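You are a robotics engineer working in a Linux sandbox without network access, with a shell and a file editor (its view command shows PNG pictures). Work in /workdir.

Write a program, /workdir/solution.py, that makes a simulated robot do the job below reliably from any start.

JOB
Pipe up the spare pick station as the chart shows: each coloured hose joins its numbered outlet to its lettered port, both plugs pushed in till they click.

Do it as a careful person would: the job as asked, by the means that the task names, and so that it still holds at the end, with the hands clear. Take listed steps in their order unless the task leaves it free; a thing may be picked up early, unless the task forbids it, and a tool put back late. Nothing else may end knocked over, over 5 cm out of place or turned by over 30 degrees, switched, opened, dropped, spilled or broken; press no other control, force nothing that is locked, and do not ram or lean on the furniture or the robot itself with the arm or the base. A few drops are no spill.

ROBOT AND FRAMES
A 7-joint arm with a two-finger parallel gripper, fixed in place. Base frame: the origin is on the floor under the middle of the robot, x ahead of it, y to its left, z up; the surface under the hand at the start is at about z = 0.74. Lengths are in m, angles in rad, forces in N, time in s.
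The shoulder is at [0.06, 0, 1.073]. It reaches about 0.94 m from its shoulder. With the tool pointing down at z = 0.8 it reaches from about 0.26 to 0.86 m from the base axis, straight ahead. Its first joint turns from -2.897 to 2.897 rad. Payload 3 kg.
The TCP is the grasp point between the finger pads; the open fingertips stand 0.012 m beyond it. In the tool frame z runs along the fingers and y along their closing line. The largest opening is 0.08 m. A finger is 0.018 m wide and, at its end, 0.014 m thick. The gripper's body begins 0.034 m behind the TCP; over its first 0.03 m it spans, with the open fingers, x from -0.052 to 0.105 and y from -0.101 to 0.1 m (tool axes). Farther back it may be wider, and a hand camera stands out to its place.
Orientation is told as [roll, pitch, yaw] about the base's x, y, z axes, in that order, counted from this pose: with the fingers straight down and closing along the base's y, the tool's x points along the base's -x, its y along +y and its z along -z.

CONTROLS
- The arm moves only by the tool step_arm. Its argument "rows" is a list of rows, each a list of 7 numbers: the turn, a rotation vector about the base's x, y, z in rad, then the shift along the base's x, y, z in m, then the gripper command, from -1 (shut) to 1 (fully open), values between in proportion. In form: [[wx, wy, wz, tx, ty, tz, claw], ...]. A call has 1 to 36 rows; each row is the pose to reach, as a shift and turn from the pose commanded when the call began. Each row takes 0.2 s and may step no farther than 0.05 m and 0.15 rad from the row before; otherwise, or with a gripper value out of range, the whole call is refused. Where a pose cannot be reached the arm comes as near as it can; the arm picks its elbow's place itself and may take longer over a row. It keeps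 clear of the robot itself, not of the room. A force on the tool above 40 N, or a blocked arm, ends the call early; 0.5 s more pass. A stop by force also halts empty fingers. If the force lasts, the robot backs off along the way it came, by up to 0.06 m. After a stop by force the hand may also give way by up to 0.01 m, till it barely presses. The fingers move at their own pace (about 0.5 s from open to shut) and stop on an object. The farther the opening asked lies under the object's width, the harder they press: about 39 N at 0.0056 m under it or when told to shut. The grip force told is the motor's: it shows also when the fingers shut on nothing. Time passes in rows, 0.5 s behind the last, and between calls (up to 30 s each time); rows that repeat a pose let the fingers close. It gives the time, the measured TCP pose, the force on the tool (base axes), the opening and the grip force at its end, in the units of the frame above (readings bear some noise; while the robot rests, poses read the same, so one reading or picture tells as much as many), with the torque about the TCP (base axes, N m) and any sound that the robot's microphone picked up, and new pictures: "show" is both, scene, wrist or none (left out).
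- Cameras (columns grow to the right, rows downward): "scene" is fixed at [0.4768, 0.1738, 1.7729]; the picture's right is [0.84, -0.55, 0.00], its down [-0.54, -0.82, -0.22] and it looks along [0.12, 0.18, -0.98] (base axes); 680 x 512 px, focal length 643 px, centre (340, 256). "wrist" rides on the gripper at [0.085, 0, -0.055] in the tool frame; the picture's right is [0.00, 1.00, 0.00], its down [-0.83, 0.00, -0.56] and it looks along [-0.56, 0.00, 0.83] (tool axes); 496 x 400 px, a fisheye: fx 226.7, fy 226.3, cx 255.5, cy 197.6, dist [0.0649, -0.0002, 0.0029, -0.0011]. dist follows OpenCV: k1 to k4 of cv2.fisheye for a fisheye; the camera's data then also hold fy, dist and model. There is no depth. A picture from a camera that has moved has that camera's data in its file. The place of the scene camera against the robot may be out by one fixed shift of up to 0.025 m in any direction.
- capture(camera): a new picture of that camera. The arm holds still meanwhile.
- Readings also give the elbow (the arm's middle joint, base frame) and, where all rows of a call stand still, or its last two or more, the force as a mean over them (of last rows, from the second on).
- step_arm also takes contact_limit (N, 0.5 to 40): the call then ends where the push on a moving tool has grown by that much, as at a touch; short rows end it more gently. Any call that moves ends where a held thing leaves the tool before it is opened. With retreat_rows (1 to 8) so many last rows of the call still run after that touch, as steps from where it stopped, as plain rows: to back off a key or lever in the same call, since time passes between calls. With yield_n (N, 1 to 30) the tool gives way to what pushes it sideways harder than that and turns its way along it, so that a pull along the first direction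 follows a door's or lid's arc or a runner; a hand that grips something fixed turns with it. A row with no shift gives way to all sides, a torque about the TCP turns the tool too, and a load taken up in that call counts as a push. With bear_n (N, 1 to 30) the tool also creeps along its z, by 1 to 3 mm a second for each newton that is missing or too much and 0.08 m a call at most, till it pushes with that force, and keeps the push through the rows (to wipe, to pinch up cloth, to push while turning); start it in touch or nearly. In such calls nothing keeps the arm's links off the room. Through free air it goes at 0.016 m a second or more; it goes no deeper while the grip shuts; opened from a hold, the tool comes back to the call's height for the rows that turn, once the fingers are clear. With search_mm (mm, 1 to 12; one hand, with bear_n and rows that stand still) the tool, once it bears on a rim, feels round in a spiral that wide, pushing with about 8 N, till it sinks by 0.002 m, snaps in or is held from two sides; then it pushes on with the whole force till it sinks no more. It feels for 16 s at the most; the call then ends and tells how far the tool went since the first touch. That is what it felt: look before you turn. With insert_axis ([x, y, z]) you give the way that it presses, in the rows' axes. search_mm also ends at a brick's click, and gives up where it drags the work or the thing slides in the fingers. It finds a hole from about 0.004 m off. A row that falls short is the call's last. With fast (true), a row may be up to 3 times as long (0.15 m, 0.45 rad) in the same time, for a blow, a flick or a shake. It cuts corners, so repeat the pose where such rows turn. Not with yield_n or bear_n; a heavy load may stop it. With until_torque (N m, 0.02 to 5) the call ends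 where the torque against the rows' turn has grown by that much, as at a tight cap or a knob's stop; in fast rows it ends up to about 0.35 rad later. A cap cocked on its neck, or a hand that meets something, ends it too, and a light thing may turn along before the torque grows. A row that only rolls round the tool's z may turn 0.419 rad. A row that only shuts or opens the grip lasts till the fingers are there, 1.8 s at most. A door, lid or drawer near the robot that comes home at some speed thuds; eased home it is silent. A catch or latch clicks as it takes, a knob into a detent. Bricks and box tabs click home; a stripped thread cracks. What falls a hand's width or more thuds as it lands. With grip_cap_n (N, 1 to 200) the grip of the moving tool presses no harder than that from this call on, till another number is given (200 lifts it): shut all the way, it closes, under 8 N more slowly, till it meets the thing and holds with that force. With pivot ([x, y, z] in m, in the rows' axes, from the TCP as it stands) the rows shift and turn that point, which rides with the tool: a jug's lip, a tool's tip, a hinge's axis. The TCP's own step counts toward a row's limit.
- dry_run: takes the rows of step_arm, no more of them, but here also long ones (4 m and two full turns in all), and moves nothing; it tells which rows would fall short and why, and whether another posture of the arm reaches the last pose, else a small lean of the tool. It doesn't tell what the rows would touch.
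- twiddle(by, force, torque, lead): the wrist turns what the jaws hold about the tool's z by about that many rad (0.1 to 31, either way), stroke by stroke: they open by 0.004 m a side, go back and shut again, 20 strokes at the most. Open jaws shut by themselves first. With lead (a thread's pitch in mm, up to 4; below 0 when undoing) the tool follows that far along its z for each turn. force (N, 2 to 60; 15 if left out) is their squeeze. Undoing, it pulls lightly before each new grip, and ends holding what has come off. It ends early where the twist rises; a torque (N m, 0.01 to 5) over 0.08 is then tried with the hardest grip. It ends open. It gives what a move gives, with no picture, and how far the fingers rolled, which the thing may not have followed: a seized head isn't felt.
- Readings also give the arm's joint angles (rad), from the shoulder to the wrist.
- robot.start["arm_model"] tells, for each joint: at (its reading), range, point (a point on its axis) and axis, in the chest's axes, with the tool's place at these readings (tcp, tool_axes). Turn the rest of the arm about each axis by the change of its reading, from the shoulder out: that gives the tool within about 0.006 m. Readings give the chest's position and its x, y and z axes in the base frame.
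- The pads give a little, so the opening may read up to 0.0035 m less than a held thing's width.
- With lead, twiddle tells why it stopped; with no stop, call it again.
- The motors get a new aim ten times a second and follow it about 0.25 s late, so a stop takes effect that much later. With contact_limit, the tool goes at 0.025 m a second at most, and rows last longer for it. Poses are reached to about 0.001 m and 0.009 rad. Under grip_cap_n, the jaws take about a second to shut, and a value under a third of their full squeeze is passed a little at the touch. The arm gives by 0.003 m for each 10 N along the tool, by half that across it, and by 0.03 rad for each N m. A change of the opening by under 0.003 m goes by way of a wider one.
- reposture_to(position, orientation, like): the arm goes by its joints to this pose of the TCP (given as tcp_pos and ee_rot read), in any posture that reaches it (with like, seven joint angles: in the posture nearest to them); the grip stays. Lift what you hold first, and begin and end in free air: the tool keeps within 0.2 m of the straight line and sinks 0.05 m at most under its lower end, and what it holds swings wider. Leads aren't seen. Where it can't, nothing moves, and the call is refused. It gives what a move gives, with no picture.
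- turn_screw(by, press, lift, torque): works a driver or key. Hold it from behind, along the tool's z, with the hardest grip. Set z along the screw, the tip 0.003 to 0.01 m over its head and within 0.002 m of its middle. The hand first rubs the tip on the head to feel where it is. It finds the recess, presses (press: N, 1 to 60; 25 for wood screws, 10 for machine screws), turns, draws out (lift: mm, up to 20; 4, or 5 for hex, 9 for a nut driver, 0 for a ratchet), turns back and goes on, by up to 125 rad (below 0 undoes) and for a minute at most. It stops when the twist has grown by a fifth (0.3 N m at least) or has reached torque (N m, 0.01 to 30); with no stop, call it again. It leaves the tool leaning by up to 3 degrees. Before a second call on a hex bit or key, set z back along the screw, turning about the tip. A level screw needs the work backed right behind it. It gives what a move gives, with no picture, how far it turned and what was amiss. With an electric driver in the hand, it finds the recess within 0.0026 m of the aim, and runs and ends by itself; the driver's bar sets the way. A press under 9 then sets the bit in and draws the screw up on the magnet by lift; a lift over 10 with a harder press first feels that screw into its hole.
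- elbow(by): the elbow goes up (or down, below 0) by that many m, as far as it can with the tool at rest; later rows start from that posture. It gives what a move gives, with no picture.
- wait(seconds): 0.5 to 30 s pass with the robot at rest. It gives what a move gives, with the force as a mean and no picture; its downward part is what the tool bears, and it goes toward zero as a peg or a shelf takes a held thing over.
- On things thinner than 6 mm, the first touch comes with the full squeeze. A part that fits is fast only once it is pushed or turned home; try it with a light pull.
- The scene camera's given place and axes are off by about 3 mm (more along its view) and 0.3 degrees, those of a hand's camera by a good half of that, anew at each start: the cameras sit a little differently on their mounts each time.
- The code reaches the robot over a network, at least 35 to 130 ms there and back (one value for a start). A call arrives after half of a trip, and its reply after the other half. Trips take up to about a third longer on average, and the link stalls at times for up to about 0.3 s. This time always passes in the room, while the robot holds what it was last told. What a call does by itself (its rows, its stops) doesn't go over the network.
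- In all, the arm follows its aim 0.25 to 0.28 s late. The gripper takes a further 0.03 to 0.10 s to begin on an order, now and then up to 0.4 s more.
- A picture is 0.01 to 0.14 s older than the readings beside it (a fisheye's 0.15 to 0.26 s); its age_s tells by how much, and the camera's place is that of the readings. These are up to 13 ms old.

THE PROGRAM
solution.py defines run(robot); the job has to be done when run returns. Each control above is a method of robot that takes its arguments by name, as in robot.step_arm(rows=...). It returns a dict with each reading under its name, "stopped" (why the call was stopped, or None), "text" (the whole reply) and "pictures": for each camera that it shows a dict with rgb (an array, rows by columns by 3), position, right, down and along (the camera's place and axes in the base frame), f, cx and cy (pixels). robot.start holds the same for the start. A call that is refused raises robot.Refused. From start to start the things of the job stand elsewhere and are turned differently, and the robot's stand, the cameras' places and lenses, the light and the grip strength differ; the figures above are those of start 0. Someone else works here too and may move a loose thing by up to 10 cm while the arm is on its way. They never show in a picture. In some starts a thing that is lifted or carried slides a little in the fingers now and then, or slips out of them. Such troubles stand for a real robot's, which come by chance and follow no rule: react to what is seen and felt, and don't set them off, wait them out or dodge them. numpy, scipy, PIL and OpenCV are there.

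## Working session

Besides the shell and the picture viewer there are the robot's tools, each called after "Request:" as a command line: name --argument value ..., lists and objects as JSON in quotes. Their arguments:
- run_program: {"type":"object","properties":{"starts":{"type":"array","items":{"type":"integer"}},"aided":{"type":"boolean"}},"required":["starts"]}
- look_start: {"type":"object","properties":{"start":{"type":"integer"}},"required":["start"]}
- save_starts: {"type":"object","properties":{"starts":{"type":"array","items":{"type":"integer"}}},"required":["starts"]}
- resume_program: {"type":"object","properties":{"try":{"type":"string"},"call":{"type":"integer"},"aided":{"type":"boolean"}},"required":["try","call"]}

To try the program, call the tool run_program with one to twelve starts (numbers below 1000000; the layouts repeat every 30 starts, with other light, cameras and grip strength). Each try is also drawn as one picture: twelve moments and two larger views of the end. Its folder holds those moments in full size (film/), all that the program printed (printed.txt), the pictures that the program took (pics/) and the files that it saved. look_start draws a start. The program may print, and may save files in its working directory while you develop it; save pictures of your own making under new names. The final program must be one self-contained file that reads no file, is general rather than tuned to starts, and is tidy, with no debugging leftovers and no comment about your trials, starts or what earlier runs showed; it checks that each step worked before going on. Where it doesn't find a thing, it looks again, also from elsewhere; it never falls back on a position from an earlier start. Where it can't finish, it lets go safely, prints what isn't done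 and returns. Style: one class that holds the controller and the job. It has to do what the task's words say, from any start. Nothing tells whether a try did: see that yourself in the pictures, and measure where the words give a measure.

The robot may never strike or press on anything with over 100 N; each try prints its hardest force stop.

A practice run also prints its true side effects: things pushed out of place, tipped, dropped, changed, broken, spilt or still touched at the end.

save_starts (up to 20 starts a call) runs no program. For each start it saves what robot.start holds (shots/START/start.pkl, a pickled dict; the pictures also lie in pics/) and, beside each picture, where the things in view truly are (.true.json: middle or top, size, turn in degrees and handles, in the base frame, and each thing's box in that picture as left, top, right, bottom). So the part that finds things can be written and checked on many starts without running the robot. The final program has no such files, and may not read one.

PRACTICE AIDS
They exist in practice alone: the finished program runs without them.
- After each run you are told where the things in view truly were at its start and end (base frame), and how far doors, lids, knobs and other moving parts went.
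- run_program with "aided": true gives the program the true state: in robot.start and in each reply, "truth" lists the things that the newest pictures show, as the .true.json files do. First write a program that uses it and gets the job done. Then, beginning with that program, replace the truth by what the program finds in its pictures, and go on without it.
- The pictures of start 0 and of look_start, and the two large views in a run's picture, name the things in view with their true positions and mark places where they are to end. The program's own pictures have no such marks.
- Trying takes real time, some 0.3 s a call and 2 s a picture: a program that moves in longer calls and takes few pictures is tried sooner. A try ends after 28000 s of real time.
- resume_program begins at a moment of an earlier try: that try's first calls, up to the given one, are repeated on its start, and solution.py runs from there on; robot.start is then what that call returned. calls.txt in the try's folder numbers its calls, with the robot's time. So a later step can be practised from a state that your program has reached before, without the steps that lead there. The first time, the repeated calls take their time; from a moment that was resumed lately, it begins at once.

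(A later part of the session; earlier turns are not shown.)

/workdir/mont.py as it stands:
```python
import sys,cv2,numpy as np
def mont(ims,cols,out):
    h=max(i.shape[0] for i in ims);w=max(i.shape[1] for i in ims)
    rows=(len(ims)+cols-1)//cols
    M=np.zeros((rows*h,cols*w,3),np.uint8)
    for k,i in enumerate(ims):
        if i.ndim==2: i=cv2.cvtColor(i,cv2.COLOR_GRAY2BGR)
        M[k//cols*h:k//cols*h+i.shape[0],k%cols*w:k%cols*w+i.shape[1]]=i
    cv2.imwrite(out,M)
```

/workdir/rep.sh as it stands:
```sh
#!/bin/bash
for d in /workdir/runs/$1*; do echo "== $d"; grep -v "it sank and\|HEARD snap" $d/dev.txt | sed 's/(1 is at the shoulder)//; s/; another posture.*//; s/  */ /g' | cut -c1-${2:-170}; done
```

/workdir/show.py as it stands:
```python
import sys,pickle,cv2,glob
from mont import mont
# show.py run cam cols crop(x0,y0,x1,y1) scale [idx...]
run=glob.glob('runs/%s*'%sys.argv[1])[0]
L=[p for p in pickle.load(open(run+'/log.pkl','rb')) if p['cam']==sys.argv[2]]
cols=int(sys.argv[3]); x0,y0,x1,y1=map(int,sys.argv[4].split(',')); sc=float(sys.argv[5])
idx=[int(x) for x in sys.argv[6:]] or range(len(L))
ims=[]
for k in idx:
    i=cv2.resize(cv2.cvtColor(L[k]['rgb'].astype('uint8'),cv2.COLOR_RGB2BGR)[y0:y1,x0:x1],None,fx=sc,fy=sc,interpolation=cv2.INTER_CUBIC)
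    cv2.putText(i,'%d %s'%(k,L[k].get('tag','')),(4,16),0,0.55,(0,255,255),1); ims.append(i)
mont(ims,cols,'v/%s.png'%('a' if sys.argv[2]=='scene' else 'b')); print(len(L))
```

```bash
cd /workdir && ./rep.sh 022 200 | grep -v "gauge\| lean "; python show.py 022 scene 4 100,40,580,440 0.66
```

```text
== /workdir/runs/022_start21
 15.8 86 [0.5111 0.257 0.0006] [ 0.0022 0.0001 0.0017 0.0009 -0.0047 0.001 ]
 24.6 plugs blue (([-0.1957 0.1751 0.746 ] [-0.0263 0.9997 0. ]) ([-0.1901 -0.1049 0.746 ] [ 0.0341 -0.9994 0. ]))
 32.1 measure blue | err [ 1.6 -1.1 0.6] yaw -0.4 z 0.7466 pitch 0.0 lk 0.97 | err [ 1.6 -1.1 0.5] yaw -0.3 z 0.7466 pitch -1.6 lk 0.97
 32.1 gap -0.0144 2.5234 ([-0.2868 0.0135 0.7454] [-0.9848 -0.1736 0. ])
 32.1 shift [-0.26 -0.0755 0.753 ] 90.0000 False 0.0000 0.0022
 47.5 plugs blue (([-0.1818 0.1898 0.746 ] [0.1022 0.9948 0. ]) ([-0.2605 -0.076 0.746 ] [-0.136 -0.9907 0. ]))
 54.6 measure blue | err [ 1.2 -0.3 0.6] yaw 0.1 z 0.7466 pitch 0.0 lk 0.95 | err [ 0.6 -0.2 -1.3] yaw 0.3 z 0.7448 pitch -2.4 lk 0.97
 54.6 gap 0.0074 0.5648 ([-0.2868 0.0135 0.7454] [-0.9848 -0.1736 0. ])
 69.0 carry 0 [-0.073 0.057 0.872] ([-0.245 -0.005 0.753])
 77.7 press 4/3.0[1 1 2] 8/5.3[ 0 -1 6] 11/6.8[ 0 -2 11] 14/9.6[ 0 -1 13] 18/11.5[ 1 -2 14]snap
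 77.7 pull 6.8100 0.0001 None
 78.7 insert 1 0.0000 0.0000 0.0114
 100.7 plugs red (([0.3383 0.2313 0.746 ] [0.2765 0.961 0. ]) ([ 0.2584 -0.0359 0.746 ] [-0.2967 -0.955 0. ]))
 109.4 measure red | err [ 1.5 -0.7 0.6] yaw 0.5 z 0.7466 pitch 0.0 lk 0.98 | err [ 1.4 -0.7 0.6] yaw 0.7 z 0.7467 pitch -4.0 lk 0.98
 109.4 gap 0.0104 0.4953 ([-0.2181 0.1613 0.7454] [-0.848 0.5299 0. ])
 127.4 carry 0 [-0.033 0.057 0.871] ([-0.195 0.09 0.751])
 136.1 press 4/3.1[0 0 4] 8/5.3[-1 -1 6] 11/6.8[-1 -3 12] 14/9.8[ 0 -2 14] 18/11.4[ 0 -1 15]snap
 136.1 pull 5.3100 0.0002 None
 137.1 insert 2 0.0000 0.0000 0.0113
 150.7 plugs red (([-0.2007 0.0919 0.746 ] [-0.3661 0.9306 0. ]))
 169.7 measure red | err [ 1. 0.3 -1.4] yaw -69.5 z 0.7466 pitch 0.0 lk 0.89 | err [0.9 0.5 0.4] yaw -70.8 z 0.7492 pitch -17.4 lk 0.97
 169.7 gap -0.0060 1.7887 None
 169.7 shift [-0.2522 0.0648 0.7543] 105.0000 True 0.0030 0.0125
 197.6 plugs red (([-0.2496 0.0639 0.746 ] [-0.9186 0.3952 0. ]))
 201.0 measure red | err [ 0.9 -0.6 -5.4] yaw -18.8 z 0.7466 pitch 0.0 lk 0.71 | err [1.4 0.3 0.1] yaw -20.3 z 0.7531 pitch -23.3 lk 0.98
 201.0 gap 0.0414 0.0000 None
 217.2 carry 0 [-0.124 -0.056 0.87 ] ([-0.04 0.049 0.807])
 227.1 press 4/3.3[ 0 -1 4] 8/5.6[ 0 -1 7] 11/7.2[-1 -2 14] 14/9.5[-1 -1 16] 18/12.7[ 0 -1 16] 20/14.3[ 1 -1 17]
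 227.1 pull 5.1400 0.0003 None
 228.1 insert A 0.0000 0.0000 0.0141
 241.0 plugs blue (([-0.2817 -0.0363 0.746 ] [-0.9857 -0.1684 0. ]))
 244.3 measure blue | err [ 1. -0. -1.4] yaw -19.9 z 0.7466 pitch 0.0 lk 0.92 | err [ 0.9 0. -0.1] yaw -19.4 z 0.7486 pitch -16.2 lk 0.97
 244.3 gap 0.0336 0.0000 None
 259.0 carry 0 [-0.068 -0.057 0.87 ] ([-0.08 0.05 0.807])
 267.7 press 4/3.1[ 0 -1 3] 8/5.6[-1 -1 6] 11/6.7[ 0 0 11] 14/9.9[ 0 0 12] 18/12.1[ 0 -2 15]snap
 267.7 pull 5.4200 0.0001 None
 268.6 insert B 0.0000 0.0000 0.0121
 287.9 plugs green (([-0.2494 0.1958 0.746 ] [0.3024 0.9532 0. ]))
 300.6 measure green | err [1.3 1. 0.6] yaw -0.8 z 0.7466 pitch 0.0 lk 0.95 | err [ 0.6 0.9 -1.4] yaw -0.8 z 0.7448 pitch -2.9 lk 0.97
 300.6 gap 0.0104 1.5000 ([ 0.3161 -0.0901 0.7454] [ 0.9816 -0.1908 0. ])
 300.6 shift [-0.2758 0.1935 0.7549] 75.0000 True 0.0030 0.0101
 322.8 plugs green (([-0.2773 0.2036 0.746 ] [0.0142 0.9999 0. ]))
 336.7 measure green | err [1.2 1.1 0.6] yaw -0.3 z 0.7466 pitch 0.0 lk 0.85 | err [-0.2 0.9 -3.9] yaw -1.0 z 0.7422 pitch -2.9 lk 0.98
 336.7 gap 0.0104 1.5984 ([ 0.3161 -0.0901 0.7454] [ 0.9816 -0.1908 0. ])
 336.7 shift [-0.2901 0.2008 0.7549] 75.0000 True 0.0030 0.0084
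 359.2 plugs green (([-0.2903 0.2058 0.746 ] [-0.0846 0.9964 0. ]) ([-0.1833 -0.0414 0.746 ] [ 0.4714 -0.8819 0. ]))
 368.1 measure green | err [ 1.1 -0.9 0.6] yaw 0.1 z 0.7466 pitch 0.0 lk 0.95 | err [ 0.7 -0.8 -0.7] yaw 0.2 z 0.7453 pitch -0.2 lk 0.96
 368.1 gap -0.0025 1.4828 ([ 0.3161 -0.0901 0.7454] [ 0.9816 -0.1908 0. ])
 378.2 measure green | err [ 1.5 -0.2 0.6] yaw 0.3 z 0.7466 pitch 0.0 lk 0.96 | err [ 1.6 -0.2 1.1] yaw 0.1 z 0.7472 pitch -1.4 lk 0.96
 378.2 gap 0.0070 1.6697 ([ 0.3161 -0.0901 0.7454] [ 0.9816 -0.1908 0. ])
 378.2 shift [-0.2297 0.2031 0.7549] 75.0000 True 0.0030 0.0051
4
```

```bash
cd /workdir
./rep.sh 022 200 | grep  "gauge"; head -c 900 runs/022_start21/calls.txt; grep -h "w 0.01" runs/00[3-9]*/dev.txt runs/00[3-9]*/printed.txt 2>/dev/null | cut -c1-200 | head -20; python show.py 022 wrist 4 190,170,310,330 2.6 $(python -c "
import pickle;L=[p for p in pickle.load(open('runs/022_start21/log.pkl','rb')) if p['cam']=='wrist'];print(*[k for k,p in enumerate(L) if p['tag'].startswith('gauge')])")
```

```text
 59.4 gauge blue -0.0011 0.6716 true shift [-1.2 -0. 0.6] w 0.0103 tilt 90
 69.0 gauge blue -0.0004 0.4274 true shift [-0.5 -0.5 1.4] w 0.0104 tilt 1
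 114.2 gauge red -0.0016 0.8579 true shift [-2.5 0.1 0.6] w 0.0104 tilt 91
 127.4 gauge red -0.0006 0.3735 true shift [-0.1 0.2 0.4] w 0.0104 tilt 5
 205.4 gauge red -0.0011 0.5654 true shift [-2.1 0.4 1. ] w 0.0107 tilt 68
 217.2 gauge red -0.0011 0.4061 true shift [-1.3 0.2 0.8] w 0.0107 tilt 2
 248.7 gauge blue -0.0014 0.8215 true shift [-1.7 0.5 0.4] w 0.0110 tilt 74
 259.0 gauge blue -0.0006 0.4371 true shift [-0.6 -0.4 0.1] w 0.0110 tilt 1
1 3.0 s step_arm
2 3.0 s capture
3 6.7 s step_arm
4 6.8 s capture
5 10.0 s step_arm
6 10.0 s capture
7 12.6 s step_arm
8 12.6 s capture
9 15.8 s step_arm
10 15.9 s capture
11 21.7 s step_arm
12 24.6 s step_arm
13 24.7 s capture
14 30.6 s step_arm
15 30.7 s capture
16 32.1 s step_arm
17 32.1 s capture
18 32.6 s dry_run
19 33.8 s step_arm
20 35.3 s step_arm
21 36.7 s step_arm
22 38.8 s step_arm
23 39.6 s step_arm
24 40.8 s step_arm
25 42.1 s step_arm
26 47.5 s step_arm
27 47.5 s capture
28 53.2 s step_arm
29 53.2 s capture
30 54.6 s step_arm
31 54.7 s capture
32 54.9 s dry_run
33 56.4 s step_arm
34 58.0 s step_arm
35 59.4 s step_arm
36 59.4 s capture
37 59.5 s dry_run
38 64.8 s step_arm
39 69.0 s step_arm
40 69.0 s capture
41 69.1 s capture
42 70.7 s step_arm
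43 71.9 s step_arm
44 73.0 s step_arm
45 74.2 s step_arm
46 75.3 s step_arm
47 76.5 s step_arm
48 77.7 s step_arm
49 78.7 s step_arm  22.1 grip [0.6738, 0.0519, 0.7562] err [-0.7051 -0.0905  0.2   ] [-0.001  0.002 -0.004] F [0.05, 0.16, -0.17] w 0.0107 20.5 q [ 0.37  1.27 -0.39  0.92  0.09  1.76 -0.41]
  26.2  [0.5489, 0.135, 0.8712] err [ 0.4927 -0.0588  0.3538] [0.    0.002 0.001] F [0.3, 0.1, -0.5] w 0.0107 20.1 q [ 0.11  0.2   0.1   2.45  1.69  0.53 -2.4 ]
  27.8  [0.5487, 0.1348, 0.8232] err [ 0.2927 -0.2588 -0.6462] [0.001 0.002 0.001] F [-0.3, 0.1, -0.5] w 0.0107 19.9 q [ 0.11  0.34  0.09  2.4   1.81  0.55 -2.56]
  28.9  [0.5484, 0.1357, 0.8244] err [ 0.2293  0.4212 -0.0903] [-0.     0.003  0.001] F [0.2, 0.2, -0.5] w 0.0107 20.1 q [ 0.11  0.34  0.09  2.4   1.81  0.54 -2.56]
  30.0  [0.5487, 0.1347, 0.8237] err [ 0.4385  0.0539 -0.2547] [-0.     0.003  0.001] F [0.5, -0.1, -0.8] w 0.0107 19.8 q [ 0.11  0.34  0.09  2.4   1.81  0.55 -2.56]
  31.0  [0.5486, 0.1348, 0.8237] err [ 0.5476 -0.2133 -0.4191] [-0.     0.003  0.001] F [1.7, 0.0, -0.4] w 0.0107 19.6 q [ 0.11  0.34  0.09  2.4   1.81  0.55 -2.56]
  32.2 depth -1.7 [0.5487, 0.1349, 0.8226] err [ 0.6476 -0.1133 -0.5191] [-0.     0.003  0.001] F [0.31, -0.37, -0.43] w 0.0107 19.8 q [ 0.11  0.34  0.09  2.4   1.82  0.55 -2.56]
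  33.4 depth -0.7 [0.5487, 0.1347, 0.8216] err [ 0.6476 -0.3133 -0.5191] [-0.     0.003  0.001] F [-0.07, 0.12, 0.08] w 0.0107 20.0 q [ 0.11  0.34  0.09  2.4   1.82  0.55 -2.57]
  34.5 depth 0.2 [0.5488, 0.1348, 0.8207] err [ 0.7476 -0.2133 -0.4191] [-0.     0.003  0.001] F [0.13, -0.07, 0.09] w 0.0107 20.8 q [ 0.11  0.35  0.09  2.39  1.82  0.55 -2.57]
  35.7 depth 1.1 [0.549, 0.135, 0.8197] err [ 0.9476 -0.0133 -0.4191] [0.001 0.002 0.001] F [0.86, 0.44, 0.17] w 0.0106 19.8 q [ 0.11  0.35  0.09  2.39  1.82  0.55 -2.58]
  36.9 depth 1.9 [0.549, 0.135, 0.8189] err [ 0.9476 -0.0133 -0.2191] [0.001 0.002 0.001] F [0.7, 0.16, 0.68] w 0.0106 19.5 q [ 0.11  0.35  0.09  2.39  1.82  0.55 -2.58]
  38.0 depth 2.1 [0.5489, 0.135, 0.8187] err [ 0.8476 -0.0133  0.5809] [0.003 0.    0.001] F [2.9, 0.9, 2.07] w 0.0106 19.9 q [ 0.11  0.35  0.09  2.39  1.83  0.55 -2.58]
  39.2 depth 2.9 [0.549, 0.135, 0.8179] err [ 0.9476 -0.0133  0.7809] [ 0.004 -0.002 -0.   ] F [2.67, 0.9, 2.98] w 0.0106 19.5 q [ 0.11  0.36  0.09  2.39  1.83  0.55 -2.59]
  40.3 depth 3.2 [0.549, 0.135, 0.8176] err [ 0.9476 -0.0133  1.4809] [ 0.004 -0.002 -0.   ] F [2.32, 0.6, 4.16] w 0.0106 20.0 q [ 0.11  0.36  0.09  2.39  1.83  0.55 -2.59]
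  41.5 depth 4.5 [0.5488, 0.135, 0.8163] err [ 0.7476 -0.0133  1.1809] [ 0.004 -0.001  0.001] F [2.28, 1.57, 3.96] w 0.0106 20.3 q [ 0.11  0.36  0.09  2.39  1.84  0.55 -2.59]
  42.7 depth 4.5 [0.5488, 0.1349, 0.8163] err [ 0.7476 -0.1133  2.1809] [ 0.004 -0.001  0.001] F [2.13, 1.06, 4.54] w 0.0106 20.2 q [ 0.11  0.36  0.09  2.39  1.84  0.55 -2.59]
  43.9 depth 5.2 [0.5488, 0.1348, 0.8156] err [ 0.7476 -0.2133  2.4809] [ 0.005 -0.001  0.001] F [1.99, 0.96, 5.84] w 0.0106 20.3 q [ 0.11  0.36  0.09  2.39  1.84  0.55 -2.6 ]
  45.0 depth 5.4 [0.5487, 0.1348, 0.8154] err [ 0.6476 -0.2133  3.2809] [ 0.005 -0.001  0.001] F [1.82, 0.9, 7.18] w 0.0106 20.0 q [ 0.11  0.36  0.09  2.39  1.84  0.55 -2.6 ]
  46.2 depth 6.0 [0.5489, 0.135, 0.8148] err [ 0.8476 -0.0133  3.6809] [ 0.005 -0.001  0.001] F [1.0, 1.04, 9.03] w 0.0106 20.1 q [ 0.11  0.36  0.09  2.39  1.84  0.55 -2.6 ]
  47.4 depth 6.8 [0.5487, 0.1349, 0.814] err [ 0.6476 -0.1133  3.8809] [ 0.006 -0.004  0.002] F [0.75, 1.33, 11.43] w 0.0106 19.3 q [ 0.11  0.37  0.09  2.39  1.84  0.56 -2.6 ]
44
```

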